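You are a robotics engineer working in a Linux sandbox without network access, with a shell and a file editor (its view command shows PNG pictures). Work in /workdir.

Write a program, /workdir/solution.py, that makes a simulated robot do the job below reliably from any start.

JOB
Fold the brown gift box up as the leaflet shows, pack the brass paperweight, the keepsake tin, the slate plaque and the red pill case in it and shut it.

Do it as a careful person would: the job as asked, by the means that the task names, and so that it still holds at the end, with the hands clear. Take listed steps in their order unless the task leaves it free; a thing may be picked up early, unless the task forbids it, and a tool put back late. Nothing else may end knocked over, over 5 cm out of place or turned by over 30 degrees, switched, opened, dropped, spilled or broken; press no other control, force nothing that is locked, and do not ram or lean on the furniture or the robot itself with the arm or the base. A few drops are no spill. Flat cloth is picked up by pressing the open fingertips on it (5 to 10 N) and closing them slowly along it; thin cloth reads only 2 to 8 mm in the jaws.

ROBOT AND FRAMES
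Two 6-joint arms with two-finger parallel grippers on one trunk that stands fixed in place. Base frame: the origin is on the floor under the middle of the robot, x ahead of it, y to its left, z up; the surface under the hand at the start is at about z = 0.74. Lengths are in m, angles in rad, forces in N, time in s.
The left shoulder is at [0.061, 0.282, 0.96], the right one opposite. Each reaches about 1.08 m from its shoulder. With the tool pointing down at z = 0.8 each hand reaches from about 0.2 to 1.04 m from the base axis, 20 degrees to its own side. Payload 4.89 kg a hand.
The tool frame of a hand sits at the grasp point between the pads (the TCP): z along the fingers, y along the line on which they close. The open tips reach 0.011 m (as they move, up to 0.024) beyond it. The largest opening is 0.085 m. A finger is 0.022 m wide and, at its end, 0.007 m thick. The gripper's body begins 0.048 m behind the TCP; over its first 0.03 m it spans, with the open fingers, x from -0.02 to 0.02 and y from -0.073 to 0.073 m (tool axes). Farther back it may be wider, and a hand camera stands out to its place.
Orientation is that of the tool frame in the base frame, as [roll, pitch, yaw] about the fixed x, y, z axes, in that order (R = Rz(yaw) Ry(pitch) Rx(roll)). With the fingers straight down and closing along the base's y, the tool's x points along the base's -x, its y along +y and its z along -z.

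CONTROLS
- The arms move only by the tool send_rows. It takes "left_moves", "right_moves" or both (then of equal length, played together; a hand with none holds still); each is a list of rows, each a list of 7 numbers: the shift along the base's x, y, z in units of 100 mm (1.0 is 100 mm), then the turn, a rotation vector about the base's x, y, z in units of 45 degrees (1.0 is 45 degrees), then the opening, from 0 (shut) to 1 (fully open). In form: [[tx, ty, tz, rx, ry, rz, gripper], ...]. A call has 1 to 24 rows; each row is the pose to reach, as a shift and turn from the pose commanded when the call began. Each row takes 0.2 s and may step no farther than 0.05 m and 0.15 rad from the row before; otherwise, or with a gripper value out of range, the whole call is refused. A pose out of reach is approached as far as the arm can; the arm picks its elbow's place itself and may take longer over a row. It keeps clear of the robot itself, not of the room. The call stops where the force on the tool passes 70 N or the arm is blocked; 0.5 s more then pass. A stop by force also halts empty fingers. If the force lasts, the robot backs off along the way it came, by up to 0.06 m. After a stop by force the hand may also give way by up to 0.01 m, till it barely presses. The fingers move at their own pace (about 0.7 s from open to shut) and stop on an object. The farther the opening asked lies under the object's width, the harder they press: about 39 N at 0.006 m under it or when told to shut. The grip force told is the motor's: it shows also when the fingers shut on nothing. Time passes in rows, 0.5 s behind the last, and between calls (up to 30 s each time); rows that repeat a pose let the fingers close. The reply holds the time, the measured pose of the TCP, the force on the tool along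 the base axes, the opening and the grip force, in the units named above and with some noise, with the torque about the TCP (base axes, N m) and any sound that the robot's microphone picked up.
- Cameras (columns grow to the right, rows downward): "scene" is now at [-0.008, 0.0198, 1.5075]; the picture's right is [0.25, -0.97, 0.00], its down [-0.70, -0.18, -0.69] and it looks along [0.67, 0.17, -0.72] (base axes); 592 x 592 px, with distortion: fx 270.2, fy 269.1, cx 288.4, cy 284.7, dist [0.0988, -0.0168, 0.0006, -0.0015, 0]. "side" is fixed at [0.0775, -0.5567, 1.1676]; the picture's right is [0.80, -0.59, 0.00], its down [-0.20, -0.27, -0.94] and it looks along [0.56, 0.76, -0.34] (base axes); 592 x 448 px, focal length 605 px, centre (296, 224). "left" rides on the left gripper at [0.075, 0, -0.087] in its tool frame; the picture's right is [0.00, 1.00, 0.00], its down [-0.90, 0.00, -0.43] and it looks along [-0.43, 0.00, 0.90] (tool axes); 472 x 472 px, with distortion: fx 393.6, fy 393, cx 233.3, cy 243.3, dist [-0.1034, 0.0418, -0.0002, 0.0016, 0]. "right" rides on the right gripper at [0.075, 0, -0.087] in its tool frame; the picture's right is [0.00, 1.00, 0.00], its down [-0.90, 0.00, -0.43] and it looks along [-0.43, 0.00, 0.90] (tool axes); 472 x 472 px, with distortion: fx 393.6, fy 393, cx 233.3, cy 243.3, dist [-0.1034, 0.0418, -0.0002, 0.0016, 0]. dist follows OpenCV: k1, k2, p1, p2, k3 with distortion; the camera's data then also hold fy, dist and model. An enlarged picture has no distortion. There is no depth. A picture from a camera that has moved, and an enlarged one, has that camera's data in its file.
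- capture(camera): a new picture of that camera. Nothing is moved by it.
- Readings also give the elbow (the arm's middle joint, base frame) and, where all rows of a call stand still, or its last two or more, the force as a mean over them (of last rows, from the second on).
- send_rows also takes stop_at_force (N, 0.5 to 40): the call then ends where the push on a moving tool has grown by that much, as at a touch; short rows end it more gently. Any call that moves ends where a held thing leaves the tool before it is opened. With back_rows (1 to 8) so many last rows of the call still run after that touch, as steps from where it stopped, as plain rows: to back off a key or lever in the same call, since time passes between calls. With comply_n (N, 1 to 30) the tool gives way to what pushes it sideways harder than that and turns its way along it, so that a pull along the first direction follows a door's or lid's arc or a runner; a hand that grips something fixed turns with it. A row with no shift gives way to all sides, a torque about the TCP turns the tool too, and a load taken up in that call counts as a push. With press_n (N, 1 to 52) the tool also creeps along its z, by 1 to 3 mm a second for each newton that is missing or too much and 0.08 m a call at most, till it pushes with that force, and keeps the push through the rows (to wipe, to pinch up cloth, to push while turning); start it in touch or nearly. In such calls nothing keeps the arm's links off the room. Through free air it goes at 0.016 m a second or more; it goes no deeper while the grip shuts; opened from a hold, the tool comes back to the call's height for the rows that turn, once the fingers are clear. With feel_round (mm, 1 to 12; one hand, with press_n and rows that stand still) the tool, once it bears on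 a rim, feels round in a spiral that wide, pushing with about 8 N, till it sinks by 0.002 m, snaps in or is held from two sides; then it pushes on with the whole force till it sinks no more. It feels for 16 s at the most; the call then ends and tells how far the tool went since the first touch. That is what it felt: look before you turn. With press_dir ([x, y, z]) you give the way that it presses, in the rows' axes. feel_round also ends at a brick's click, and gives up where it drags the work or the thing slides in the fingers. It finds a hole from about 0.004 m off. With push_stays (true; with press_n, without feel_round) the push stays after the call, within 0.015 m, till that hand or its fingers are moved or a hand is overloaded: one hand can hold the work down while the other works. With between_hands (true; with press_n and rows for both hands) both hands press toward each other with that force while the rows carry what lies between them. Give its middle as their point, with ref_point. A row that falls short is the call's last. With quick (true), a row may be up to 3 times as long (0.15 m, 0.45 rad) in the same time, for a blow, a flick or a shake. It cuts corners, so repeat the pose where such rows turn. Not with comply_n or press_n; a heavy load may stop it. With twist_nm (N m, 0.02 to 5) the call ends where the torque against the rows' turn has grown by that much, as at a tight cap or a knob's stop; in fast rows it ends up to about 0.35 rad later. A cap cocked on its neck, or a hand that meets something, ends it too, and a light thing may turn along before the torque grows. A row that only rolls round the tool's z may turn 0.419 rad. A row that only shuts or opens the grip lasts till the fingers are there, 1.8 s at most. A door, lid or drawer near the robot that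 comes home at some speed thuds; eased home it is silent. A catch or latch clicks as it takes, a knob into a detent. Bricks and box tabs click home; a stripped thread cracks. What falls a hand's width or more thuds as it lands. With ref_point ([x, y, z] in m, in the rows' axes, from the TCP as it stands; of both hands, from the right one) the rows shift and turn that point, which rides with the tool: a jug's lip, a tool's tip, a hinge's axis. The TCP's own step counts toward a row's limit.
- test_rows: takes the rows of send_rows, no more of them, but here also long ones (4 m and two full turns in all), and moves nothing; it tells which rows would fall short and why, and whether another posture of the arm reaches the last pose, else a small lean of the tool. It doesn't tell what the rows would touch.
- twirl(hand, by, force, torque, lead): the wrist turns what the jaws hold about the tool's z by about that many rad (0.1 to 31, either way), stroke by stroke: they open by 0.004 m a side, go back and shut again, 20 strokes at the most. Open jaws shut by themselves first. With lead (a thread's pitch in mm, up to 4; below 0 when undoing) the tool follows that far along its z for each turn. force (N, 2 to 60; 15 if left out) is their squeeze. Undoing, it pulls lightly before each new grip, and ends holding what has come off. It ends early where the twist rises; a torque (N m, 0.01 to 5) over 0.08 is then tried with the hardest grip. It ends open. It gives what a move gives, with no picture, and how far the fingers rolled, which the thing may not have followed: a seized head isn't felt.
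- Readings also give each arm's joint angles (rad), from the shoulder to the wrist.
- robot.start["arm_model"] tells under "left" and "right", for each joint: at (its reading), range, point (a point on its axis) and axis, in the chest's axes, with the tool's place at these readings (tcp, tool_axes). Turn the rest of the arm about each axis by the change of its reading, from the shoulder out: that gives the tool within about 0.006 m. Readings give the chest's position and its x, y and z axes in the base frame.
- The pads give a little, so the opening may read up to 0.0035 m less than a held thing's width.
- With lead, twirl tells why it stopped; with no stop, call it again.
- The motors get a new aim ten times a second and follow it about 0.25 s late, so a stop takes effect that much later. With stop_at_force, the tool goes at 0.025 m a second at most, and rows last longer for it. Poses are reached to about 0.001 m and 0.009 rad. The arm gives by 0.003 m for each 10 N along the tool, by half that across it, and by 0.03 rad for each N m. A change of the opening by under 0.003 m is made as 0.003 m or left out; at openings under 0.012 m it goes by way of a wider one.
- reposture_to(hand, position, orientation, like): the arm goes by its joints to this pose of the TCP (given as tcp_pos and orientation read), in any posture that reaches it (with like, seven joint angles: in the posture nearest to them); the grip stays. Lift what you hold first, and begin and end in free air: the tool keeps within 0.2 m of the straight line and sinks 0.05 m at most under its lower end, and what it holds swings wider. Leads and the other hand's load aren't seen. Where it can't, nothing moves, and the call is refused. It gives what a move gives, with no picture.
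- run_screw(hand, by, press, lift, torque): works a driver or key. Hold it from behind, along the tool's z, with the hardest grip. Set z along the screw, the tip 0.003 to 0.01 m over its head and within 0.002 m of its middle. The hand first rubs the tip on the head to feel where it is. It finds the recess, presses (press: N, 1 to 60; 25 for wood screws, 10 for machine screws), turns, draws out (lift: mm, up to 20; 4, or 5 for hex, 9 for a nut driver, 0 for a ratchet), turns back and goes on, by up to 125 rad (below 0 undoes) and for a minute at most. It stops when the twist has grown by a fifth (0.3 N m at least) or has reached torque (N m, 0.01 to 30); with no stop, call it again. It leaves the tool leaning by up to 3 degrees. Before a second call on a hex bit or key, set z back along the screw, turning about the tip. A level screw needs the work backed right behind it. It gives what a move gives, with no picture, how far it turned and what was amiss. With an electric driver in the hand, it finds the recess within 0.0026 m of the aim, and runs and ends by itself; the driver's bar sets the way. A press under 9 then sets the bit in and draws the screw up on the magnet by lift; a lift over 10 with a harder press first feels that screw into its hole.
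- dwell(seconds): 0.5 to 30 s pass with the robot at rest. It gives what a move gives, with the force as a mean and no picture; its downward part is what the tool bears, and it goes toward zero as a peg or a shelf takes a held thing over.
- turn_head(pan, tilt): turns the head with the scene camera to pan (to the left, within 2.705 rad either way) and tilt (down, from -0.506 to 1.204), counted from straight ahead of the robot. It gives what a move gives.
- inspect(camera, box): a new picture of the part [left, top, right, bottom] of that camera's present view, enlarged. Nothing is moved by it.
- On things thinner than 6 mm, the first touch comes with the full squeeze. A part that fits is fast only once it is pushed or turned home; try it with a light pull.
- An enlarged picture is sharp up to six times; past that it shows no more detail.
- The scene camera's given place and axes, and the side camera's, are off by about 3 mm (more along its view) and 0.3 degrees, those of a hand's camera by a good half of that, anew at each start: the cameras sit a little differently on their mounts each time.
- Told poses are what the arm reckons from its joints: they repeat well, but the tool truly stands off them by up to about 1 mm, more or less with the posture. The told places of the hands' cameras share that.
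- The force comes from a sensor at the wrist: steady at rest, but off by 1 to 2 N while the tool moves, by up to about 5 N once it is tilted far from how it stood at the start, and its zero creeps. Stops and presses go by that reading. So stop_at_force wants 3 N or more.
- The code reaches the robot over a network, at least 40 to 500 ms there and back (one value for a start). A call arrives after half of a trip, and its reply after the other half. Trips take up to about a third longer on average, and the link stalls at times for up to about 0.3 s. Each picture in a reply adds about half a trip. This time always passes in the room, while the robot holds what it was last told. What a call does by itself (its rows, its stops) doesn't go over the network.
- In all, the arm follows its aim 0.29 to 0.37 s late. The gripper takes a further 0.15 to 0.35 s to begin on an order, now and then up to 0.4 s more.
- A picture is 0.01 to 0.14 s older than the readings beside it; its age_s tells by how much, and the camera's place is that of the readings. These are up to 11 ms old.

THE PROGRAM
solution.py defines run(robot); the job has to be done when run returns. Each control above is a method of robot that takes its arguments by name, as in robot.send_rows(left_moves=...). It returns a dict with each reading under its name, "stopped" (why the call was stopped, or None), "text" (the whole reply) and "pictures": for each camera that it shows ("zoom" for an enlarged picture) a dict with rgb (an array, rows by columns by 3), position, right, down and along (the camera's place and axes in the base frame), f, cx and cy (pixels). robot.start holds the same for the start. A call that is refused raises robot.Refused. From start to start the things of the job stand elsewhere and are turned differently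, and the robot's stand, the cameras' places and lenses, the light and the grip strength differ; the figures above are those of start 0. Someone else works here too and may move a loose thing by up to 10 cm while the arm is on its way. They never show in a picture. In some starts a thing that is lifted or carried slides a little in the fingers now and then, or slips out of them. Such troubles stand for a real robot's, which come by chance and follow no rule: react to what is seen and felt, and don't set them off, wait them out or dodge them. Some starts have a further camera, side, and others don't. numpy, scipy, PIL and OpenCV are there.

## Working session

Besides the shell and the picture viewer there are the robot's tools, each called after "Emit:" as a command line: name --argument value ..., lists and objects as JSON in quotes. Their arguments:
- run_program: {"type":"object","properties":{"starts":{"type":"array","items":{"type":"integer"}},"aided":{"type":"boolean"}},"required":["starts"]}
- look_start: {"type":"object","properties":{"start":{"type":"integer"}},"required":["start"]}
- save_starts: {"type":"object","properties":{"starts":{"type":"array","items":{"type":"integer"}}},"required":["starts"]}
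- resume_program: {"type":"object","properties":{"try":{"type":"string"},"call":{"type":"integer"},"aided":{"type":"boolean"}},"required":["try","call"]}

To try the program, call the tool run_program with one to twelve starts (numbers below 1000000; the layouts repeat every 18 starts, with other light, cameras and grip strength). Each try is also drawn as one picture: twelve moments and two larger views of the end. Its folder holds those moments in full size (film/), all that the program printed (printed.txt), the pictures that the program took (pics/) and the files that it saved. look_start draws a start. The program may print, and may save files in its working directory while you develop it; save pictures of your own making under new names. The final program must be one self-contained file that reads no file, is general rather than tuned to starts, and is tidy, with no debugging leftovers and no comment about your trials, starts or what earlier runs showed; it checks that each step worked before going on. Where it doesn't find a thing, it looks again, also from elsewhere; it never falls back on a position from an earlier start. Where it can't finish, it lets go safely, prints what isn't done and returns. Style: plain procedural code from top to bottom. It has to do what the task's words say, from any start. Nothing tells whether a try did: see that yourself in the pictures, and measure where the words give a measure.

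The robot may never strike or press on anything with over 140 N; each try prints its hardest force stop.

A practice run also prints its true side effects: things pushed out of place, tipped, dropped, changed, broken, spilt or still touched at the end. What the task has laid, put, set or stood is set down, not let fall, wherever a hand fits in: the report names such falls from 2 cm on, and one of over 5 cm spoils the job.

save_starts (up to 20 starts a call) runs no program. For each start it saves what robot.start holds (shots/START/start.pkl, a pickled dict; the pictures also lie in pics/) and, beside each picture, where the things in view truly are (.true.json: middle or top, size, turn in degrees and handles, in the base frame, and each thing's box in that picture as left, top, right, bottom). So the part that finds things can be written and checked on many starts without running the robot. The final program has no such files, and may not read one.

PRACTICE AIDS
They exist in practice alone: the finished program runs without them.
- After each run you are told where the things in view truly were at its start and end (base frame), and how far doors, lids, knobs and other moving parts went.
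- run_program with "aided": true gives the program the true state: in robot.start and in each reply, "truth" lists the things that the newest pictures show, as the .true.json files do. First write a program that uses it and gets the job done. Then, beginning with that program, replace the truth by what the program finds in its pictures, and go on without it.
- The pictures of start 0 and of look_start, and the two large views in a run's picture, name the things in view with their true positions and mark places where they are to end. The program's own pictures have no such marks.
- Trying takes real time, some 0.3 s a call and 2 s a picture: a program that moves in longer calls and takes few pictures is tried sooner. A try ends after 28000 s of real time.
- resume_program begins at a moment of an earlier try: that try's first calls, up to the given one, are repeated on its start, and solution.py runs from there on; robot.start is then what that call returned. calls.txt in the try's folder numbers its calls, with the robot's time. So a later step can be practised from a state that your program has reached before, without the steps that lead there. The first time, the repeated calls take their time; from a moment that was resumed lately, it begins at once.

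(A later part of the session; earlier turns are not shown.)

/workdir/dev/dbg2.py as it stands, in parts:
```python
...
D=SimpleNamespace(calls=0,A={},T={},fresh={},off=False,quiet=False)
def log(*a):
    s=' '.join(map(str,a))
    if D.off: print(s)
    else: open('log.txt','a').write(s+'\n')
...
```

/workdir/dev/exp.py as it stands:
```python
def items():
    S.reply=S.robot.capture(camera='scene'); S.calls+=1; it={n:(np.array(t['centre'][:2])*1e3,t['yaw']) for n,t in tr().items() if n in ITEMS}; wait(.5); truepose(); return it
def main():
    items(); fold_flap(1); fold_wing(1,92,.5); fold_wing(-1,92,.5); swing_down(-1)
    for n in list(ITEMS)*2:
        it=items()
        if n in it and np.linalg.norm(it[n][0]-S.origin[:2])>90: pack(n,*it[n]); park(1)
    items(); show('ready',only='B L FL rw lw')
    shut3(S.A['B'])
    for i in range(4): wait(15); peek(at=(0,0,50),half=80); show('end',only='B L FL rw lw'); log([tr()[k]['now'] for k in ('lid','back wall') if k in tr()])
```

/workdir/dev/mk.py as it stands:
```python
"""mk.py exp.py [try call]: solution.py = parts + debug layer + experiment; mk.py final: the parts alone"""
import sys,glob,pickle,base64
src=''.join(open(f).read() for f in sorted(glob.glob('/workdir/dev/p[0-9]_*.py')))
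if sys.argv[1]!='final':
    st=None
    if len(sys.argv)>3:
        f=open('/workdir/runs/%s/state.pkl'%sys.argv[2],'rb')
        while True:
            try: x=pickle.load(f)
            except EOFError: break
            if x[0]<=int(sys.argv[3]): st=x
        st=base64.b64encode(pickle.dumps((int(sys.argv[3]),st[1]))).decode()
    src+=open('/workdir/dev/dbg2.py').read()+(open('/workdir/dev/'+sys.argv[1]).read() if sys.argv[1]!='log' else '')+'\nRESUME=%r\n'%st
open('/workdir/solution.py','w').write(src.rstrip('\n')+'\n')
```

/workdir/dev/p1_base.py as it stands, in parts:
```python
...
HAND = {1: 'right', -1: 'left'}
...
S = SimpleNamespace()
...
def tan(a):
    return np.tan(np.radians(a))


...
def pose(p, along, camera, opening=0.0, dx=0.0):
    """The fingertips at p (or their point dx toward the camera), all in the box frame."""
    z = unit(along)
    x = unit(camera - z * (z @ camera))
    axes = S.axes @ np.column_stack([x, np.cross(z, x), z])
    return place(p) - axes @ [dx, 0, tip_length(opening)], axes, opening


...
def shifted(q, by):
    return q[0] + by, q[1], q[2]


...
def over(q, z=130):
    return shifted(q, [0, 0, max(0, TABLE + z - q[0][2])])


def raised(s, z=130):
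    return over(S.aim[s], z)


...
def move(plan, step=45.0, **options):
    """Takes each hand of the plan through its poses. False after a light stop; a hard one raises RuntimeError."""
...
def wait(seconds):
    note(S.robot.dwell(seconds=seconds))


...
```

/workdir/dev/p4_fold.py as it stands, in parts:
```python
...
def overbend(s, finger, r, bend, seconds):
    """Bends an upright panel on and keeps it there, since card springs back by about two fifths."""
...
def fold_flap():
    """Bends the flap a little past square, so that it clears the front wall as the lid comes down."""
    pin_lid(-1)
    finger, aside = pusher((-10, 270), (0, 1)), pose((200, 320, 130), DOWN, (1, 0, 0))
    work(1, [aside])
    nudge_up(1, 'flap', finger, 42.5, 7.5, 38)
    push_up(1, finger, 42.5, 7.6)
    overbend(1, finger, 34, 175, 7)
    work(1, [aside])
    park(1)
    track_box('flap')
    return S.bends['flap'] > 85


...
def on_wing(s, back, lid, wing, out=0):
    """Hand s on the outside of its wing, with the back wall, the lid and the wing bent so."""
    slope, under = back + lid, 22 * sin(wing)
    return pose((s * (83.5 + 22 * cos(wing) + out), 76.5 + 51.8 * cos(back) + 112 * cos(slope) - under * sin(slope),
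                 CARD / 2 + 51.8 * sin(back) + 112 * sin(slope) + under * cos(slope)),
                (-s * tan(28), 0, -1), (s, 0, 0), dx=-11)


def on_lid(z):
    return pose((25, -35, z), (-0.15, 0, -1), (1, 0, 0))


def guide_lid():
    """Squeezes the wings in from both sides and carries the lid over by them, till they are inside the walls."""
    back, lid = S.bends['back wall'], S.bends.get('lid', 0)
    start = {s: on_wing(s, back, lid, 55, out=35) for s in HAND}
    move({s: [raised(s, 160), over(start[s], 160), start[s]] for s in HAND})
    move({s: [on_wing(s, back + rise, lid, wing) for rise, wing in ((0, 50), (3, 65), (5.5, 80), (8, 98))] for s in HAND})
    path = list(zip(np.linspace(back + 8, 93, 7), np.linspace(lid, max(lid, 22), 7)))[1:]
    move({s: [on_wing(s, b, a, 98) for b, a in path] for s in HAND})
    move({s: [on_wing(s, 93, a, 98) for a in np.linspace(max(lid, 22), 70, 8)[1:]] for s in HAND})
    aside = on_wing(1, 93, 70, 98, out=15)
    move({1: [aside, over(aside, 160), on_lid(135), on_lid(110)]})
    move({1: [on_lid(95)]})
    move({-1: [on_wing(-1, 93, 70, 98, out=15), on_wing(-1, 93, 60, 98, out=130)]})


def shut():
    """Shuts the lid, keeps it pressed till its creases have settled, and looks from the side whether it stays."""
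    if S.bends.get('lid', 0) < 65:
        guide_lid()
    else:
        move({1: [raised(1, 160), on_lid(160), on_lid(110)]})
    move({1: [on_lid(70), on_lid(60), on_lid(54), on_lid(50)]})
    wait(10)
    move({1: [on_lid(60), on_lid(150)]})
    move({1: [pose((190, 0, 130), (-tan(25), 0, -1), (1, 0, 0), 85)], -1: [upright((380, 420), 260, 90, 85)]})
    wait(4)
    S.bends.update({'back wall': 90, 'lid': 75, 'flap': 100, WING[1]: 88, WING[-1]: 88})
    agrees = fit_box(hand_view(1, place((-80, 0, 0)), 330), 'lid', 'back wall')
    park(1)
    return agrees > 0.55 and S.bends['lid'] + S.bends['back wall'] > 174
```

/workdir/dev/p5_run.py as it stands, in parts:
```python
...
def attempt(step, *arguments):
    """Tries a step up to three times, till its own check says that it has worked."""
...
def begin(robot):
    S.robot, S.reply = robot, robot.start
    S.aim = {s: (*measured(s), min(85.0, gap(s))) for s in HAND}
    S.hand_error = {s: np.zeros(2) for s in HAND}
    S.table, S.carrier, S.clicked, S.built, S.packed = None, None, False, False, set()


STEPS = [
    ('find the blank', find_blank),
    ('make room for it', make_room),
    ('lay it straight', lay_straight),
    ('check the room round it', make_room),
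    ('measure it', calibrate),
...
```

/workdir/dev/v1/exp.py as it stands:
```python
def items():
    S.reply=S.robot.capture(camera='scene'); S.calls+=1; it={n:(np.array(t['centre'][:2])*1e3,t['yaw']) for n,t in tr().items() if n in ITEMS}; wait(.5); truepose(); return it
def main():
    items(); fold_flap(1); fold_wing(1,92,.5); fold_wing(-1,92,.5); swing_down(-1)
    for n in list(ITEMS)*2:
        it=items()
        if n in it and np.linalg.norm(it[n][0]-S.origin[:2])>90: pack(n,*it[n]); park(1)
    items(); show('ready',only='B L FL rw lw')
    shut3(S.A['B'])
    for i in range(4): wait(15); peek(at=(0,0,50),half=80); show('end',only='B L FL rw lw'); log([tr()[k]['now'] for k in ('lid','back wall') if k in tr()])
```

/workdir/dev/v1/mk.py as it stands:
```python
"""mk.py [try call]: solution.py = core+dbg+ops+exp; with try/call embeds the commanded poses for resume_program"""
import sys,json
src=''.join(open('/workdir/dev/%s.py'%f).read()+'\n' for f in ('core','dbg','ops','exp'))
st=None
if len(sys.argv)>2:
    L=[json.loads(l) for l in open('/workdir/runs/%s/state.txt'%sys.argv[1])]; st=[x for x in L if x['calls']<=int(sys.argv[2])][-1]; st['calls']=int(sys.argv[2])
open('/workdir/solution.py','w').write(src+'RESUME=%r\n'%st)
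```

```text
start 25: the program ran to its end; ended at 613 s after 312 calls; force stops 0; side effects: none; picture: runs/042_start25/film.png
truly, at the start (base frame, m): brown gift box middle [0.525, 0.14, 0.741], turned 96.0 degrees; brass paperweight middle [0.77, -0.162, 0.748], turned -132.0 degrees; brown gift box inside top [0.523, 0.14, 0.743], turned 96.0 degrees; keepsake tin middle [0.471, -0.173, 0.749], turned -65.0 degrees; slate plaque middle [0.552, -0.158, 0.748], turned -92.0 degrees; red pill case middle [0.676, -0.092, 0.748], turned 101.0 degrees; brown gift box right front ear middle [0.615, 0.262, 0.741], turned to -0.0 degrees (shut 90.0, open 0.0); blue column middle [0.548, -0.46, 0.767], turned -90.0 degrees; brown gift box wall top middle [0.655, 0.154, 0.741], turned to -0.0 degrees (shut 90.0, open 0.0); brown gift box inner wall middle [0.683, 0.157, 0.741], turned to -0.0 degrees (shut 90.0, open 0.0); brown gift box front wall middle [0.627, 0.151, 0.741], turned to -0.0 degrees (shut 90.0, open 0.0); brown gift box right side middle [0.513, 0.251, 0.741], turned to -0.0 degrees (shut 90.0, open 0.0); wide foot ring middle [0.598, -0.515, 0.747], turned -90.0 degrees; silver collar middle [0.513, -0.52, 0.746], turned -90.0 degrees; box leaflet middle [0.81, 0.524, 0.873], turned -89.0 degrees; brown gift box left front ear middle [0.639, 0.039, 0.741], turned to -0.0 degrees (shut 90.0, open 0.0)
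truly, at the end (base frame, m): brown gift box middle [0.461, 0.057, 0.741], turned -90.0 degrees; brass paperweight middle [0.491, 0.057, 0.751], turned 168.0 degrees; brown gift box inside top [0.463, 0.057, 0.743], turned -90.0 degrees; keepsake tin middle [0.436, 0.059, 0.752], turned -146.0 degrees; slate plaque middle [0.462, 0.108, 0.751], turned -1.0 degrees; red pill case middle [0.462, 0.009, 0.751], turned 180.0 degrees; brown gift box right side middle [0.461, -0.03, 0.767], turned to 89.5 degrees (shut 90.0, open 0.0); brown gift box right lid wing middle [0.463, -0.026, 0.77], turned to 87.9 degrees (shut 90.0, open 0.0); brown gift box left side middle [0.461, 0.144, 0.767], turned to 89.6 degrees (shut 90.0, open 0.0); brown gift box left lid wing middle [0.464, 0.14, 0.77], turned to 87.9 degrees (shut 90.0, open 0.0); brown gift box right back ear middle [0.534, -0.001, 0.767], turned to 90.0 degrees (shut 90.0, open 0.0); blue column middle [0.548, -0.46, 0.767], turned -90.0 degrees; brown gift box right front ear middle [0.388, -0.001, 0.767], turned to 89.6 degrees (shut 90.0, open 0.0); brown gift box left back ear middle [0.535, 0.115, 0.767], turned to 90.0 degrees (shut 90.0, open 0.0); gold star middle [0.438, -0.48, 0.77], turned -90.0 degrees; brown gift box left front ear middle [0.388, 0.114, 0.767], turned to 89.6 degrees (shut 90.0, open 0.0)
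truly, parts that move: brown gift box right front ear turns from 90 (shut) to 0 (open) degrees: -0 at the start, -27.9 to 142.9 on the way, 89.6 at the end; brown gift box wall top turns from 90 (shut) to 0 (open) degrees: -0 at the start, -1.4 to 93.4 on the way, 91.7 at the end; brown gift box inner wall turns from 90 (shut) to 0 (open) degrees: -0 at the start, -0 to 135.1 on the way, 87.5 at the end; brown gift box front wall turns from 90 (shut) to 0 (open) degrees: -0 at the start, -0 to 90.5 on the way, 89.4 at the end; brown gift box right side turns from 90 (shut) to 0 (open) degrees: -0 at the start, -0 to 146.6 on the way, 89.5 at the end; brown gift box left front ear turns from 90 (shut) to 0 (open) degrees: -0 at the start, -27.6 to 146.2 on the way, 89.6 at the end; brown gift box right back ear turns from 90 (shut) to 0 (open) degrees: 0 at the start, -27.9 to 144.6 on the way, 90 at the end; brown gift box right lid wing turns from 90 (shut) to 0 (open) degrees: 0 at the start, 0 to 96.2 on the way, 87.9 at the end
The box is folded, packed and shut.

start 26: the program ran to its end; ended at 699 s after 317 calls; force stops 0; side effects: none; picture: runs/042_start26/film.png
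truly, at the start (base frame, m): brown gift box middle [0.667, 0.101, 0.741], turned 102.0 degrees; brass paperweight middle [0.746, -0.282, 0.748], turned -160.0 degrees; brown gift box inside top [0.665, 0.101, 0.743], turned 102.0 degrees; keepsake tin middle [0.709, -0.199, 0.749], turned -119.0 degrees; slate plaque middle [0.841, -0.053, 0.748], turned 3.0 degrees; red pill case middle [0.517, -0.178, 0.748], turned -81.0 degrees; brown gift box right side middle [0.644, 0.211, 0.741], turned to -0.0 degrees (shut 90.0, open 0.0); brown gift box right back ear middle [0.544, 0.189, 0.741], turned to 0.0 degrees (shut 90.0, open 0.0); brown gift box back wall middle [0.567, 0.08, 0.741], turned to -0.0 degrees (shut 90.0, open 0.0); blue column middle [0.648, -0.51, 0.767], turned -90.0 degrees; gold star middle [0.538, -0.53, 0.77], turned -90.0 degrees; brown gift box right lid wing middle [0.448, 0.158, 0.741], turned to 0.0 degrees (shut 90.0, open 0.0); brown gift box lid middle [0.472, 0.06, 0.741], turned to 0.0 degrees (shut 90.0, open 0.0); brown gift box right front ear middle [0.744, 0.232, 0.741], turned to -0.0 degrees (shut 90.0, open 0.0); brown gift box front wall middle [0.767, 0.122, 0.741], turned to -0.0 degrees (shut 90.0, open 0.0); brown gift box left side middle [0.69, -0.009, 0.741], turned to -0.0 degrees (shut 90.0, open 0.0)
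truly, at the end (base frame, m): brown gift box middle [0.46, 0.061, 0.741], turned -90.0 degrees; brass paperweight middle [0.491, 0.062, 0.751], turned 119.0 degrees; brown gift box inside top [0.461, 0.061, 0.743], turned -90.0 degrees; keepsake tin middle [0.435, 0.063, 0.752], turned 160.0 degrees; slate plaque middle [0.461, 0.113, 0.751], turned -1.0 degrees; red pill case middle [0.46, 0.013, 0.751], turned -1.0 degrees; brown gift box right side middle [0.46, -0.026, 0.767], turned to 89.5 degrees (shut 90.0, open 0.0); brown gift box right lid wing middle [0.462, -0.022, 0.77], turned to 87.9 degrees (shut 90.0, open 0.0); brown gift box left side middle [0.46, 0.148, 0.767], turned to 89.5 degrees (shut 90.0, open 0.0); brown gift box left lid wing middle [0.462, 0.144, 0.77], turned to 87.9 degrees (shut 90.0, open 0.0); brown gift box right back ear middle [0.533, 0.003, 0.767], turned to 90.0 degrees (shut 90.0, open 0.0); brown gift box right front ear middle [0.386, 0.003, 0.767], turned to 89.6 degrees (shut 90.0, open 0.0); brown gift box left back ear middle [0.533, 0.119, 0.767], turned to 90.0 degrees (shut 90.0, open 0.0); brown gift box left front ear middle [0.386, 0.118, 0.767], turned to 89.6 degrees (shut 90.0, open 0.0); brown gift box lid middle [0.464, 0.061, 0.789], turned to 92.0 degrees (shut 90.0, open 0.0); wheel guard middle [0.618, 0.635, 0.773], turned 0.0 degrees
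truly, parts that move: brown gift box right side turns from 90 (shut) to 0 (open) degrees: -0 at the start, -0 to 144.9 on the way, 89.5 at the end; brown gift box right back ear turns from 90 (shut) to 0 (open) degrees: 0 at the start, -24.1 to 145.2 on the way, 90 at the end; brown gift box back wall turns from 90 (shut) to 0 (open) degrees: -0 at the start, -0.4 to 90.5 on the way, 90.5 at the end; brown gift box right lid wing turns from 90 (shut) to 0 (open) degrees: 0 at the start, 0 to 98.1 on the way, 87.9 at the end; brown gift box lid turns from 90 (shut) to 0 (open) degrees: 0 at the start, 0 to 92 on the way, 92 at the end; brown gift box right front ear turns from 90 (shut) to 0 (open) degrees: -0 at the start, -24.1 to 145.2 on the way, 89.6 at the end; brown gift box front wall turns from 90 (shut) to 0 (open) degrees: -0 at the start, -0 to 90.8 on the way, 89.4 at the end; brown gift box left side turns from 90 (shut) to 0 (open) degrees: -0 at the start, -0 to 146.4 on the way, 89.5 at the end
The box is folded, packed and shut.

start 28: the program ran to its end; ended at 583 s after 298 calls; force stops 0; side effects: none; picture: runs/042_start28/film.png
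truly, at the start (base frame, m): brown gift box middle [0.588, 0.115, 0.741], turned 41.0 degrees; brass paperweight middle [0.538, -0.118, 0.748], turned 59.0 degrees; brown gift box inside top [0.587, 0.116, 0.743], turned 41.0 degrees; keepsake tin middle [0.67, -0.291, 0.749], turned 58.0 degrees; slate plaque middle [0.656, -0.206, 0.748], turned -173.0 degrees; red pill case middle [0.481, -0.285, 0.748], turned -95.0 degrees; blue column middle [0.548, -0.51, 0.767], turned -90.0 degrees; brown gift box right side middle [0.673, 0.188, 0.741], turned to -0.0 degrees (shut 90.0, open 0.0); brown gift box right front ear middle [0.74, 0.111, 0.741], turned to -0.0 degrees (shut 90.0, open 0.0); brown gift box front wall middle [0.655, 0.038, 0.741], turned to -0.0 degrees (shut 90.0, open 0.0); wide foot ring middle [0.598, -0.565, 0.747], turned -90.0 degrees; brown gift box wall top middle [0.674, 0.016, 0.741], turned to -0.0 degrees (shut 90.0, open 0.0); brown gift box inner wall middle [0.692, -0.006, 0.741], turned to -0.0 degrees (shut 90.0, open 0.0); brown gift box right back ear middle [0.606, 0.265, 0.741], turned to 0.0 degrees (shut 90.0, open 0.0); brown gift box back wall middle [0.521, 0.192, 0.741], turned to -0.0 degrees (shut 90.0, open 0.0); silver collar middle [0.513, -0.57, 0.746], turned -90.0 degrees
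truly, at the end (base frame, m): brown gift box middle [0.462, 0.058, 0.741], turned -90.0 degrees; brass paperweight middle [0.492, 0.06, 0.751], turned -21.0 degrees; brown gift box inside top [0.464, 0.058, 0.743], turned -90.0 degrees; keepsake tin middle [0.436, 0.06, 0.752], turned -22.0 degrees; slate plaque middle [0.464, 0.11, 0.751], turned 179.0 degrees; red pill case middle [0.462, 0.01, 0.751], turned -1.0 degrees; brown gift box right side middle [0.462, -0.028, 0.767], turned to 89.7 degrees (shut 90.0, open 0.0); brown gift box right lid wing middle [0.464, -0.024, 0.769], turned to 87.9 degrees (shut 90.0, open 0.0); brown gift box left side middle [0.462, 0.145, 0.767], turned to 89.8 degrees (shut 90.0, open 0.0); brown gift box left lid wing middle [0.464, 0.141, 0.769], turned to 87.9 degrees (shut 90.0, open 0.0); brown gift box right back ear middle [0.535, 0.0, 0.767], turned to 90.0 degrees (shut 90.0, open 0.0); brown gift box right front ear middle [0.388, 0.001, 0.767], turned to 89.6 degrees (shut 90.0, open 0.0); wheel guard middle [0.518, 0.635, 0.773], turned 0.0 degrees; brown gift box left back ear middle [0.535, 0.117, 0.767], turned to 90.0 degrees (shut 90.0, open 0.0); brown gift box left front ear middle [0.388, 0.116, 0.767], turned to 89.6 degrees (shut 90.0, open 0.0); brown gift box lid middle [0.466, 0.058, 0.789], turned to 92.5 degrees (shut 90.0, open 0.0)
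truly, parts that move: brown gift box right side turns from 90 (shut) to 0 (open) degrees: -0 at the start, -0 to 146.8 on the way, 89.7 at the end; brown gift box right front ear turns from 90 (shut) to 0 (open) degrees: -0 at the start, -27.9 to 144 on the way, 89.6 at the end; brown gift box front wall turns from 90 (shut) to 0 (open) degrees: -0 at the start, -0 to 90.5 on the way, 89.5 at the end; brown gift box wall top turns from 90 (shut) to 0 (open) degrees: -0 at the start, -1.6 to 94.9 on the way, 93 at the end; brown gift box inner wall turns from 90 (shut) to 0 (open) degrees: -0 at the start, -0 to 134.2 on the way, 86.2 at the end; brown gift box right back ear turns from 90 (shut) to 0 (open) degrees: 0 at the start, -27.9 to 145.3 on the way, 90 at the end; brown gift box back wall turns from 90 (shut) to 0 (open) degrees: -0 at the start, -0.3 to 90.5 on the way, 90.5 at the end; brown gift box lid flap turns from 90 (shut) to 0 (open) degrees: 0 at the start, 0 to 172 on the way, 102.1 at the end
The box is folded, packed and shut.

start 30: the program ran to its end; ended at 642 s after 313 calls; force stops 0; side effects: none; picture: runs/042_start30/film.png
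truly, at the start (base frame, m): brown gift box middle [0.53, 0.162, 0.741], turned 91.0 degrees; brass paperweight middle [0.534, -0.017, 0.748], turned 153.0 degrees; brown gift box inside top [0.528, 0.162, 0.743], turned 91.0 degrees; keepsake tin middle [0.71, -0.155, 0.749], turned 45.0 degrees; slate plaque middle [0.819, 0.012, 0.748], turned 62.0 degrees; red pill case middle [0.603, -0.027, 0.748], turned -87.0 degrees; blue column middle [0.598, -0.36, 0.767], turned -90.0 degrees; brown gift box right side middle [0.527, 0.274, 0.741], turned to -0.0 degrees (shut 90.0, open 0.0); brown gift box right front ear middle [0.63, 0.276, 0.741], turned to -0.0 degrees (shut 90.0, open 0.0); brown gift box front wall middle [0.632, 0.164, 0.741], turned to -0.0 degrees (shut 90.0, open 0.0); brown gift box wall top middle [0.661, 0.165, 0.741], turned to -0.0 degrees (shut 90.0, open 0.0); brown gift box right back ear middle [0.426, 0.272, 0.741], turned to 0.0 degrees (shut 90.0, open 0.0); wide foot ring middle [0.648, -0.415, 0.747], turned -90.0 degrees; gold star middle [0.488, -0.38, 0.77], turned -90.0 degrees; brown gift box inner wall middle [0.689, 0.166, 0.741], turned to -0.0 degrees (shut 90.0, open 0.0); silver collar middle [0.563, -0.42, 0.746], turned -90.0 degrees
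truly, at the end (base frame, m): brown gift box middle [0.46, 0.054, 0.741], turned -89.0 degrees; brass paperweight middle [0.49, 0.055, 0.751], turned 103.0 degrees; brown gift box inside top [0.461, 0.054, 0.743], turned -89.0 degrees; keepsake tin middle [0.433, 0.055, 0.752], turned 15.0 degrees; slate plaque middle [0.459, 0.104, 0.751], turned 0.0 degrees; red pill case middle [0.459, 0.005, 0.751], turned 0.0 degrees; gold star middle [0.488, -0.38, 0.77], turned -90.0 degrees; blue column middle [0.598, -0.36, 0.767], turned -90.0 degrees; brown gift box right side middle [0.46, -0.033, 0.767], turned to 89.7 degrees (shut 90.0, open 0.0); brown gift box right lid wing middle [0.463, -0.029, 0.77], turned to 87.9 degrees (shut 90.0, open 0.0); brown gift box left side middle [0.459, 0.141, 0.767], turned to 90.0 degrees (shut 90.0, open 0.0); brown gift box left lid wing middle [0.461, 0.137, 0.77], turned to 88.0 degrees (shut 90.0, open 0.0); silver collar middle [0.563, -0.42, 0.746], turned -90.0 degrees; brown gift box right back ear middle [0.533, -0.003, 0.767], turned to 90.0 degrees (shut 90.0, open 0.0); brown gift box right front ear middle [0.387, -0.004, 0.767], turned to 89.6 degrees (shut 90.0, open 0.0); brown gift box left back ear middle [0.532, 0.113, 0.767], turned to 90.0 degrees (shut 90.0, open 0.0)
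truly, parts that move: brown gift box right side turns from 90 (shut) to 0 (open) degrees: -0 at the start, -0 to 146.8 on the way, 89.7 at the end; brown gift box right front ear turns from 90 (shut) to 0 (open) degrees: -0 at the start, -27.9 to 144.8 on the way, 89.6 at the end; brown gift box front wall turns from 90 (shut) to 0 (open) degrees: -0 at the start, -0 to 90.6 on the way, 89.5 at the end; brown gift box wall top turns from 90 (shut) to 0 (open) degrees: -0 at the start, -1.4 to 95.1 on the way, 92.8 at the end; brown gift box right back ear turns from 90 (shut) to 0 (open) degrees: 0 at the start, -27.9 to 146.3 on the way, 90 at the end; brown gift box inner wall turns from 90 (shut) to 0 (open) degrees: -0 at the start, -0 to 133.6 on the way, 86.4 at the end; brown gift box right lid wing turns from 90 (shut) to 0 (open) degrees: 0 at the start, 0 to 94.5 on the way, 87.9 at the end; brown gift box left front ear turns from 90 (shut) to 0 (open) degrees: -0 at the start, -27.9 to 143.9 on the way, 89.6 at the end
The box is folded, packed and shut.

start 32: the program ran to its end; ended at 621 s after 296 calls; force stops 0; side effects: none; picture: runs/042_start32/film.png
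truly, at the start (base frame, m): brown gift box middle [0.596, 0.161, 0.741], turned 163.0 degrees; brass paperweight middle [0.7, -0.066, 0.748], turned 115.0 degrees; brown gift box inside top [0.595, 0.159, 0.743], turned 163.0 degrees; keepsake tin middle [0.786, -0.135, 0.749], turned 34.0 degrees; slate plaque middle [0.79, -0.053, 0.748], turned -102.0 degrees; red pill case middle [0.625, -0.28, 0.748], turned -117.0 degrees; brown gift box left front ear middle [0.733, 0.225, 0.741], turned to -0.0 degrees (shut 90.0, open 0.0); brown gift box front wall middle [0.626, 0.258, 0.741], turned to -0.0 degrees (shut 90.0, open 0.0); brown gift box wall top middle [0.635, 0.286, 0.741], turned to -0.0 degrees (shut 90.0, open 0.0); brown gift box inner wall middle [0.643, 0.313, 0.741], turned to -0.0 degrees (shut 90.0, open 0.0); brown gift box left side middle [0.703, 0.127, 0.741], turned to -0.0 degrees (shut 90.0, open 0.0); brown gift box right front ear middle [0.519, 0.292, 0.741], turned to -0.0 degrees (shut 90.0, open 0.0); box leaflet middle [0.936, 0.383, 0.873], turned -84.0 degrees; brown gift box right side middle [0.489, 0.195, 0.741], turned to -0.0 degrees (shut 90.0, open 0.0); brown gift box left back ear middle [0.672, 0.03, 0.741], turned to 0.0 degrees (shut 90.0, open 0.0); brown gift box back wall middle [0.565, 0.063, 0.741], turned to -0.0 degrees (shut 90.0, open 0.0)
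truly, at the end (base frame, m): brown gift box middle [0.46, 0.057, 0.741], turned -90.0 degrees; brass paperweight middle [0.492, 0.058, 0.751], turned 65.0 degrees; brown gift box inside top [0.462, 0.057, 0.743], turned -90.0 degrees; keepsake tin middle [0.434, 0.059, 0.752], turned -7.0 degrees; slate plaque middle [0.461, 0.109, 0.751], turned 180.0 degrees; red pill case middle [0.461, 0.01, 0.751], turned -180.0 degrees; brown gift box right side middle [0.46, -0.03, 0.767], turned to 89.5 degrees (shut 90.0, open 0.0); brown gift box right lid wing middle [0.463, -0.026, 0.77], turned to 87.9 degrees (shut 90.0, open 0.0); brown gift box left side middle [0.46, 0.144, 0.767], turned to 89.6 degrees (shut 90.0, open 0.0); brown gift box left lid wing middle [0.462, 0.14, 0.77], turned to 87.9 degrees (shut 90.0, open 0.0); brown gift box right back ear middle [0.534, -0.001, 0.767], turned to 90.0 degrees (shut 90.0, open 0.0); brown gift box right front ear middle [0.387, -0.001, 0.767], turned to 89.6 degrees (shut 90.0, open 0.0); brown gift box left back ear middle [0.533, 0.115, 0.767], turned to 90.0 degrees (shut 90.0, open 0.0); gold star middle [0.538, -0.48, 0.77], turned -90.0 degrees; brown gift box left front ear middle [0.387, 0.114, 0.767], turned to 89.6 degrees (shut 90.0, open 0.0); brown gift box lid middle [0.465, 0.057, 0.789], turned to 92.0 degrees (shut 90.0, open 0.0)
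truly, parts that move: brown gift box left front ear turns from 90 (shut) to 0 (open) degrees: -0 at the start, -27.9 to 145.3 on the way, 89.6 at the end; brown gift box front wall turns from 90 (shut) to 0 (open) degrees: -0 at the start, -0 to 90.5 on the way, 89.4 at the end; brown gift box wall top turns from 90 (shut) to 0 (open) degrees: -0 at the start, -1.5 to 91.5 on the way, 89.7 at the end; brown gift box inner wall turns from 90 (shut) to 0 (open) degrees: -0 at the start, -0 to 135.7 on the way, 89.5 at the end; brown gift box left side turns from 90 (shut) to 0 (open) degrees: -0 at the start, -0 to 146.4 on the way, 89.6 at the end; brown gift box right front ear turns from 90 (shut) to 0 (open) degrees: -0 at the start, -27.9 to 144.9 on the way, 89.6 at the end; brown gift box right side turns from 90 (shut) to 0 (open) degrees: -0 at the start, -0 to 146.7 on the way, 89.5 at the end; brown gift box left back ear turns from 90 (shut) to 0 (open) degrees: 0 at the start, -27.9 to 144.8 on the way, 90 at the end
The box is folded, packed and shut.

start 36: the program ran to its end; ended at 657 s after 314 calls; force stops 0; side effects: none; picture: runs/042_start36/film.png
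truly, at the start (base frame, m): brown gift box middle [0.558, 0.298, 0.741], turned 0.0 degrees; brass paperweight middle [0.7, 0.043, 0.748], turned -29.0 degrees; brown gift box inside top [0.558, 0.299, 0.743], turned 0.0 degrees; keepsake tin middle [0.687, -0.137, 0.749], turned -60.0 degrees; slate plaque middle [0.575, -0.097, 0.748], turned 113.0 degrees; red pill case middle [0.859, 0.092, 0.748], turned -58.0 degrees; brown gift box back wall middle [0.559, 0.4, 0.741], turned to -0.0 degrees (shut 90.0, open 0.0); brown gift box left side middle [0.446, 0.298, 0.741], turned to -0.0 degrees (shut 90.0, open 0.0); brown gift box left back ear middle [0.447, 0.4, 0.741], turned to 0.0 degrees (shut 90.0, open 0.0); brown gift box front wall middle [0.557, 0.195, 0.741], turned to -0.0 degrees (shut 90.0, open 0.0); brown gift box right side middle [0.67, 0.297, 0.741], turned to -0.0 degrees (shut 90.0, open 0.0); brown gift box left front ear middle [0.445, 0.196, 0.741], turned to -0.0 degrees (shut 90.0, open 0.0); brown gift box wall top middle [0.557, 0.167, 0.741], turned to -0.0 degrees (shut 90.0, open 0.0); brown gift box right back ear middle [0.671, 0.399, 0.741], turned to 0.0 degrees (shut 90.0, open 0.0); brown gift box lid middle [0.559, 0.497, 0.741], turned to 0.0 degrees (shut 90.0, open 0.0); brown gift box inner wall middle [0.557, 0.138, 0.741], turned to -0.0 degrees (shut 90.0, open 0.0)
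truly, at the end (base frame, m): brown gift box middle [0.462, 0.057, 0.741], turned -90.0 degrees; brass paperweight middle [0.495, 0.057, 0.751], turned -98.0 degrees; brown gift box inside top [0.464, 0.057, 0.743], turned -90.0 degrees; keepsake tin middle [0.44, 0.057, 0.752], turned -139.0 degrees; slate plaque middle [0.464, 0.107, 0.751], turned -180.0 degrees; red pill case middle [0.465, 0.009, 0.751], turned 0.0 degrees; gold star middle [0.538, -0.38, 0.77], turned -90.0 degrees; brown gift box right side middle [0.463, -0.03, 0.767], turned to 89.7 degrees (shut 90.0, open 0.0); brown gift box right lid wing middle [0.465, -0.026, 0.77], turned to 87.9 degrees (shut 90.0, open 0.0); blue column middle [0.648, -0.36, 0.767], turned -90.0 degrees; brown gift box left side middle [0.462, 0.143, 0.767], turned to 89.9 degrees (shut 90.0, open 0.0); brown gift box left lid wing middle [0.464, 0.139, 0.77], turned to 88.0 degrees (shut 90.0, open 0.0); brown gift box right back ear middle [0.536, -0.001, 0.767], turned to 90.0 degrees (shut 90.0, open 0.0); brown gift box right front ear middle [0.389, -0.001, 0.767], turned to 89.6 degrees (shut 90.0, open 0.0); silver collar middle [0.613, -0.42, 0.746], turned -90.0 degrees; brown gift box left back ear middle [0.535, 0.115, 0.767], turned to 90.0 degrees (shut 90.0, open 0.0)
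truly, parts that move: brown gift box back wall turns from 90 (shut) to 0 (open) degrees: -0 at the start, -0.4 to 90.5 on the way, 90.5 at the end; brown gift box left side turns from 90 (shut) to 0 (open) degrees: -0 at the start, -0.1 to 146.6 on the way, 89.9 at the end; brown gift box left back ear turns from 90 (shut) to 0 (open) degrees: 0 at the start, -27.9 to 142.9 on the way, 90 at the end; brown gift box front wall turns from 90 (shut) to 0 (open) degrees: -0 at the start, -0 to 90.5 on the way, 89.5 at the end; brown gift box right side turns from 90 (shut) to 0 (open) degrees: -0 at the start, -0 to 146.6 on the way, 89.7 at the end; brown gift box left front ear turns from 90 (shut) to 0 (open) degrees: -0 at the start, -27.9 to 144.1 on the way, 89.6 at the end; brown gift box wall top turns from 90 (shut) to 0 (open) degrees: -0 at the start, -1.4 to 95.1 on the way, 93.1 at the end; brown gift box right back ear turns from 90 (shut) to 0 (open) degrees: 0 at the start, -27.9 to 145.4 on the way, 90 at the end
The box is folded, packed and shut.

start 51: the program ran to its end; ended at 640 s after 312 calls; force stops 0; side effects: none; picture: runs/042_start51/film.png
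truly, at the start (base frame, m): brown gift box middle [0.757, 0.189, 0.741], turned 89.0 degrees; brass paperweight middle [0.671, -0.042, 0.748], turned -58.0 degrees; brown gift box inside top [0.755, 0.189, 0.743], turned 89.0 degrees; keepsake tin middle [0.632, -0.212, 0.749], turned 30.0 degrees; slate plaque middle [0.85, -0.046, 0.748], turned 81.0 degrees; red pill case middle [0.733, -0.113, 0.748], turned 5.0 degrees; brown gift box right lid wing middle [0.556, 0.293, 0.741], turned to 0.0 degrees (shut 90.0, open 0.0); brown gift box right back ear middle [0.656, 0.302, 0.741], turned to 0.0 degrees (shut 90.0, open 0.0); brown gift box lid middle [0.558, 0.191, 0.741], turned to 0.0 degrees (shut 90.0, open 0.0); brown gift box back wall middle [0.655, 0.19, 0.741], turned to -0.0 degrees (shut 90.0, open 0.0); brown gift box lid flap middle [0.465, 0.192, 0.741], turned to 0.0 degrees (shut 90.0, open 0.0); brown gift box right side middle [0.758, 0.301, 0.741], turned to -0.0 degrees (shut 90.0, open 0.0); blue column middle [0.598, -0.41, 0.767], turned -90.0 degrees; brown gift box left lid wing middle [0.553, 0.09, 0.741], turned to 0.0 degrees (shut 90.0, open 0.0); gold star middle [0.488, -0.43, 0.77], turned -90.0 degrees; brown gift box left back ear middle [0.654, 0.078, 0.741], turned to 0.0 degrees (shut 90.0, open 0.0)
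truly, at the end (base frame, m): brown gift box middle [0.463, 0.057, 0.741], turned -90.0 degrees; brass paperweight middle [0.493, 0.058, 0.751], turned -98.0 degrees; brown gift box inside top [0.464, 0.057, 0.743], turned -90.0 degrees; keepsake tin middle [0.436, 0.058, 0.752], turned -49.0 degrees; slate plaque middle [0.463, 0.108, 0.751], turned 180.0 degrees; red pill case middle [0.462, 0.008, 0.751], turned 1.0 degrees; brown gift box right side middle [0.463, -0.029, 0.767], turned to 89.5 degrees (shut 90.0, open 0.0); brown gift box right lid wing middle [0.465, -0.025, 0.77], turned to 87.9 degrees (shut 90.0, open 0.0); gold star middle [0.488, -0.43, 0.77], turned -90.0 degrees; blue column middle [0.598, -0.41, 0.767], turned -90.0 degrees; brown gift box left side middle [0.462, 0.144, 0.767], turned to 89.8 degrees (shut 90.0, open 0.0); brown gift box left lid wing middle [0.464, 0.14, 0.77], turned to 87.9 degrees (shut 90.0, open 0.0); brown gift box right back ear middle [0.536, 0.0, 0.767], turned to 90.0 degrees (shut 90.0, open 0.0); brown gift box right front ear middle [0.39, -0.001, 0.767], turned to 89.6 degrees (shut 90.0, open 0.0); brown gift box left back ear middle [0.535, 0.116, 0.767], turned to 90.0 degrees (shut 90.0, open 0.0); brown gift box left front ear middle [0.389, 0.114, 0.767], turned to 89.6 degrees (shut 90.0, open 0.0)
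truly, parts that move: brown gift box right lid wing turns from 90 (shut) to 0 (open) degrees: 0 at the start, 0 to 95.5 on the way, 87.9 at the end; brown gift box right back ear turns from 90 (shut) to 0 (open) degrees: 0 at the start, -27.9 to 143.3 on the way, 90 at the end; brown gift box lid turns from 90 (shut) to 0 (open) degrees: 0 at the start, 0 to 91.8 on the way, 91.8 at the end; brown gift box back wall turns from 90 (shut) to 0 (open) degrees: -0 at the start, -1 to 90.5 on the way, 90.5 at the end; brown gift box lid flap turns from 90 (shut) to 0 (open) degrees: 0 at the start, 0 to 172 on the way, 102.1 at the end; brown gift box right side turns from 90 (shut) to 0 (open) degrees: -0 at the start, -0 to 146.4 on the way, 89.5 at the end; brown gift box left lid wing turns from 90 (shut) to 0 (open) degrees: 0 at the start, 0 to 94.3 on the way, 87.9 at the end; brown gift box left back ear turns from 90 (shut) to 0 (open) degrees: 0 at the start, -26.6 to 144.9 on the way, 90 at the end
The box is folded, packed and shut.
```

```bash
cd /workdir; python3 dev/sum.py 042
```

```text
042_start22 max33 #227 nudge_up:9 | pack slip@#264carry:4 || The box is folded, packed and shut.
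042_start23 max35 #202 lock_front:8 |  || The box is folded, packed and shut.
042_start24 max33 #119 fold_ears:5 | e#129(1.5,-3.6) || The box is folded, packed and shut.
042_start25 max32 #132 fold_ears:9 |  || The box is folded, packed and shut.
042_start26 max33 #93 take_hold:5 |  || The box is folded, packed and shut.
042_start28 max34 #144 lock_front:8 | crease_back slip@#167crease_back:6 | crease_back FAILED || The box is folded, packed and shut.
042_start30 max34 #98 nudge_up:16 | e#241(0.,-3.4) || The box is folded, packed and shut.
042_start32 max33 #74 nudge_up:4 |  || The box is folded, packed and shut.
042_start36 max34 #110 fold_ears:5 | e#136(4.4,0.7) || The box is folded, packed and shut.
042_start51 max33 #193 crease_back:11 |  || The box is folded, packed and shut.
```

```bash
cd /workdir; python3 dev/mk.py final; cp solution.py dev/good_042.py; mkdir -p dev/v2; cp dev/p[1-5]_*.py dev/v2/
sed -n '/def shut2/,/^def shut3/p' dev/v1/ops.py | head -40; sed -n '/== shut/,$p' runs/042_start24/log.txt | cut -c1-140; sed -n '/== crease_back/,/== fold_wing/p' runs/042_start28/log.txt | cut -c1-170
```

```text
def shut2(s):
    h, o = HAND[s], HAND[-s]; V=dict(view=(0,10),at=(0,0,90),only='B L FL rw lw')
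    truepose(); f = lambda v, z: pose((s * 20, v + 9, z), DOWN, (s, 0, 0))
    q = lambda g, r=0: pose((-s * (35 + r * sin(40)), -73.2, 33 + r * cos(40)), (s * sin(40), 0, -cos(40)), (-s, 0, 0), g)
    move({o: [over(q(36, 50)), q(36, 50), q(36)], h: [f(285, 180)]}); move({o: [q(0)], h: [f(285, 25)]})
    edge = lambda b: (lid_point(s, b, 0, 142)[0], lid_point(s, b, 0, 142)[1] - 22)
    move({h: [f(*edge(b)) for b in np.linspace(14, 90, 9)]+[f(*lid_point(s, 90, x, 120)) for x in (5,13,20,28,35)]}); show('up',**V)
    move({o: [q(26)]}); move({o: [q(26, 60)]})
    def w(l, a, r=95, d=30):
        return pose((-s * (82 + d * cos(a) + 1.5), 76.5 - r * sin(l) - d * sin(a) * cos(l), 53.3 + r * cos(l) - d * sin(a) * sin(l)), (s * tan(25), 0, -1), (-s, 0, 0), dx=-11)
    move({o: [shifted(w(35, 50), S.axes @ [-s * 35, -40, 10]), shifted(w(35, 50), S.axes @ [-s * 25, 0, 0]), w(35, 75), w(35, 102)]}); show('wing', **V)
    for l in (45, 52, 60):
        move({h: [f(*lid_point(s, 90, l, 120))], o: [w(l, 102)]}); show('lid',**V)
    move({o: [shifted(w(60, 102), S.axes @ [-s * 40, 0, 10]), shifted(w(60, 102), S.axes @ [-s * 30, -120, 40])]}); show('wing in', **V)
    def k(l, fl, r=30):
        v, z = lid_point(s, 90, l, 141.7, 0); a = 90 + l + fl
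        return pose((-s * 30, v + r * cos(a) + 1.5 * sin(a), max(67, z + r * sin(a))), (s*.15, tan(24), -1), (0, -1, 0), dx=-11)
    move({o: [shifted(k(60, 50), S.axes @ [0, -25, 10])]}); move({o: [k(60, 60), k(60, 80), k(60, 105)]}); show('funnel', **V)
    for l in (64,68,73,78):
        move({h: [f(*lid_point(s, 90, l, 120))], o: [k(l, 105)]}); show('lid',**V)
        if l in (68,): peek(at=(0,-30,50),half=70)
    move({o: [shifted(k(78, 105), S.axes @ [0, -40, 40])]})
    for l in (86,90,93,96):
        move({h: [f(*lid_point(s, 90, l, 120))]}); show('lid',**V)
        if force(h)[2] > 20: break
    wait(8); peek(at=(0,-30,50),half=70); move({h: [f(-42, 70)]}); show('off',**V); peek(at=(0,-30,50),half=70); move({h: [f(-42, 200)]}); show('shut',**V)

def on_wing(s, b, l, w, r=112, d=22, out=0):
    a = b + l; n = d * sin(w)
    return pose((s * (83.5 + d * cos(w) + out), 76.5 + 51.8 * cos(b) + r * cos(a) - n * sin(a), 1.5 + 51.8 * sin(b) + r * sin(a) + n * cos(a)), (-s * tan(28), 0, -1), (s, 0, 0), dx=-11)

def shut3(b0, w=98):
== shut  #292
#293 t560 guide_lid:4 R3,-0,-1 
#294 t562 guide_lid:5 B=44 rw=91 lw=92 L-4,0,-0 R10,0,-1 
#295 t563 guide_lid:7 rb=90 lb=90 L=24 rw=94 @459,60,-90 L-3,1,0 R8,-1,1 
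#296 t566 guide_lid:8 L=74 L-3,1,1 R7,-1,-1 
#297 t568 guide_lid:10 rw=88 lw=88 @459,57,-90 
#298 t568 guide_lid:11 
#299 t570 guide_lid:12 
#300 t571 shut:6 L=91 R1,-1,3 
#301 t582 shut:7 
#302 t583 shut:8 
#303 t585 shut:9 B=90 
#304 t589 shut:10 R2,-0,-1 
  fit#305 458.5,51.8,-90.1 moved [-5.5 -8.8  0.4] a=0.74 err [ 5.4 -0.5] -0.1 L=84(91.9) B=96(90.5)
#306 t591 park:5 
#307 t592 let_go:5 
#308 t593 let_go:6 
#309 t594 park:5 
== crease_back  #159
#160 t331 take_hold:5 
  fit#161 470.0,60.0,-90.0 moved [0. 0. 0.] a=0.87 err [-1.3  0.1] -0.1 B=0(-0.0) B=0(-0.0)
#162 t333 take_hold:8 
#163 t334 press:2 R4,0,26 
  fit#164 470.0,60.5,-90.2 moved [ 0.   0.5 -0.2] a=0.87 err [-1.2  0.1] -0.1 B=0(-0.0)
#165 t338 crease_back:4 g30/0 R3,2,30 
#166 t340 crease_back:5 g3/0 L2,-2,0 R3,2,30 
#167 t342 crease_back:6 g0/0 R3,1,31 !!stopped in row 7 (left hand): the held thing left the tool; the commanded pose is now the  
#168 t344 crease_back:10 g30/0 R3,2,30 
#169 t345 crease_back:11 g30/0 R3,2,30 
#170 t348 park:5 R3,2,29 
  fit#171 470.0,60.8,-90.2 moved [0.  0.2 0. ] a=0.87 err [-1.2  0.1] -0.1 B=0(-0.0)
  FAILED
  fit#172 469.5,61.2,-90.5 moved [-0.5  0.5 -0.3] a=0.87 err [-1.7 -0.4] -0.4 B=0(-0.0)
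#173 t352 crease_back:4 g30/0 R2,1,30 
#174 t353 crease_back:5 @470,60,-90 g3/0 L3,-1,-0 R3,1,30 
#175 t356 crease_back:6 rb=89 lb=89 tilt86 g3/0 L-0,-4,5 R2,2,30 
#176 t358 crease_back:7 g3/0 L-0,-3,4 R2,2,30 
#177 t361 crease_back:8 rb=86 lb=86 tilt37 g3/0 L1,-2,-1 R2,2,29 
#178 t362 crease_back:10 tilt34 g30/0 R2,2,30 
#179 t364 crease_back:11 B=34 g30/0 R2,2,30 
#180 t367 park:5 R3,2,30 
  fit#181 471.2,61.8,-90.5 moved [1.8 0.5 0. ] a=0.88 err [-1.3  1.4] -0.1 B=34(34.4)
== fold_wing (-1,) #181
```

View /workdir/runs/042_start24/film.png

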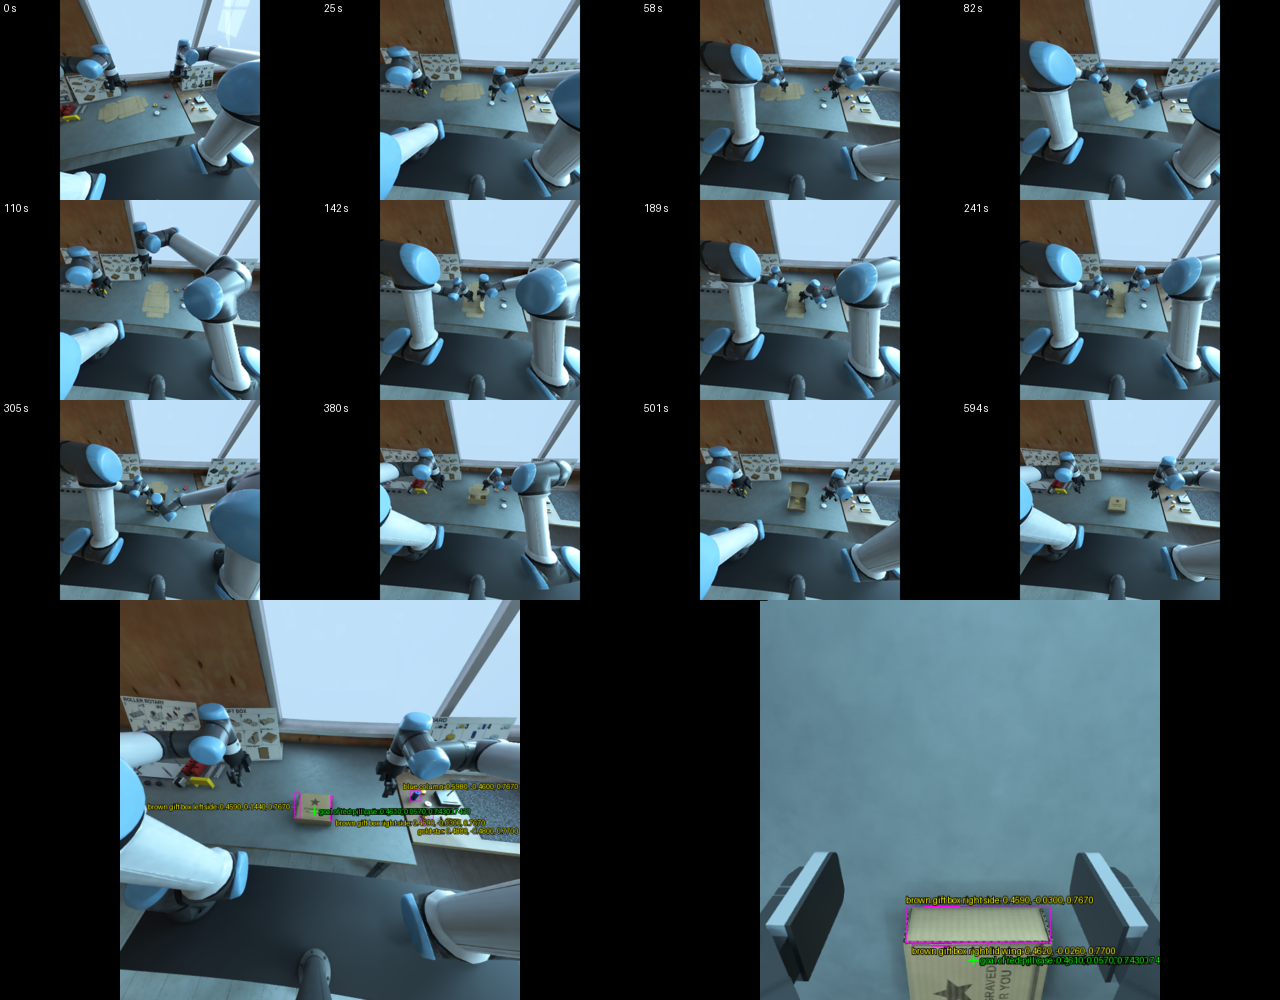

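```bash
cd /workdir; python3 - <<'E'
def sub(p,a,b):
    s=open(p).read(); assert s.count(a)==1,(p,a,s.count(a)); open(p,'w').write(s.replace(a,b))
p='dev/p4_fold.py'
sub(p,'''    """Bends the flap a little past square, so that it clears the front wall as the lid comes down."""
''','''    """Bends the flap so far that it springs back to square."""
''')
sub(p,"overbend(1, finger, 34, 175, 7)","overbend(1, finger, 34, 158, 7)")
sub(p,"return S.bends['flap'] > 85","return S.bends['flap'] > 72")
sub(p,"""    return pose((25, -35, z), (-0.15, 0, -1), (1, 0, 0))
""","""    return pose((30, -35, z), (-0.15, 0, -1), (1, 0, 0))


def on_flap(v, z):
    return pose((-50, v, z), (tan(25), tan(22), -1), (-1, 0, 0))
""")
a=open(p).read(); i=a.index("    move({s: [on_wing(s, 93, a, 98) for a in np.linspace(max(lid, 22), 70"); j=a.index("    move({1: [pose((190, 0, 130)")
a=a[:i]+'''    move({s: [on_wing(s, 93, a, 98) for a in np.linspace(max(lid, 22), 64, 8)[1:]] for s in HAND})
    aside = on_wing(1, 93, 64, 98, out=15)
    move({1: [aside, over(aside, 170), on_lid(150), on_lid(120), on_lid(105)]})
    aside = on_wing(-1, 93, 64, 98, out=15)
    move({-1: [aside, shifted(aside, S.axes @ [0, -70, 0])]})


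def tuck_flap():
    """The left hand holds the flap in while the right one lowers the lid, so that it passes inside the front wall."""
    move({-1: [on_flap(-110, 79), on_flap(-85, 79), on_flap(-76, 79), on_flap(-68.5, 79)]})
    move({1: [on_lid(z) for z in np.linspace(101, 80, 5)], -1: [on_flap(-70, z) for z in np.linspace(77, 68, 5)]})
    move({-1: [on_flap(-100, 80), shifted(on_flap(-100, 130), S.axes @ [-150, 0, 0])]})


def shut():
    """Shuts the lid, keeps it pressed till its creases have settled, and looks from the side whether it stays."""
    if S.bends.get('lid', 0) < 65:
        guide_lid()
    else:
        move({1: [raised(1, 170), on_lid(170), on_lid(120), on_lid(105)], -1: [raised(-1, 170), on_flap(-110, 170)]})
    tuck_flap()
    move({1: [on_lid(50)]}, stop_at_force=15)
    wait(10)
    move({1: [shifted(S.aim[1], [0, 0, 10]), on_lid(150)]})
'''+a[j:]
a=a.replace("'lid': 75, 'flap': 100,","'lid': 75, 'flap': 90,")
open(p,'w').write(a)
E
grep -n "^==" runs/042_start24/log.txt | tail -5
cat > dev/e21.py <<'E'
def run(robot):
    begin(robot)
    for st in STEPS[15:]: attempt(*st[1:])
    log({k:v['now'] for k,v in D.T.items() if 'now' in v})
E
```

```text
227:== fold_wing (1,) #205
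245:== fold_flap  #222
261:== lower_body  #237
267:== pack  #242
324:== shut  #292
```

```bash
cd /workdir; python3 dev/mk.py e21.py 042_start24 222; python3 -c "import solution"
```

```text
(no output)
```

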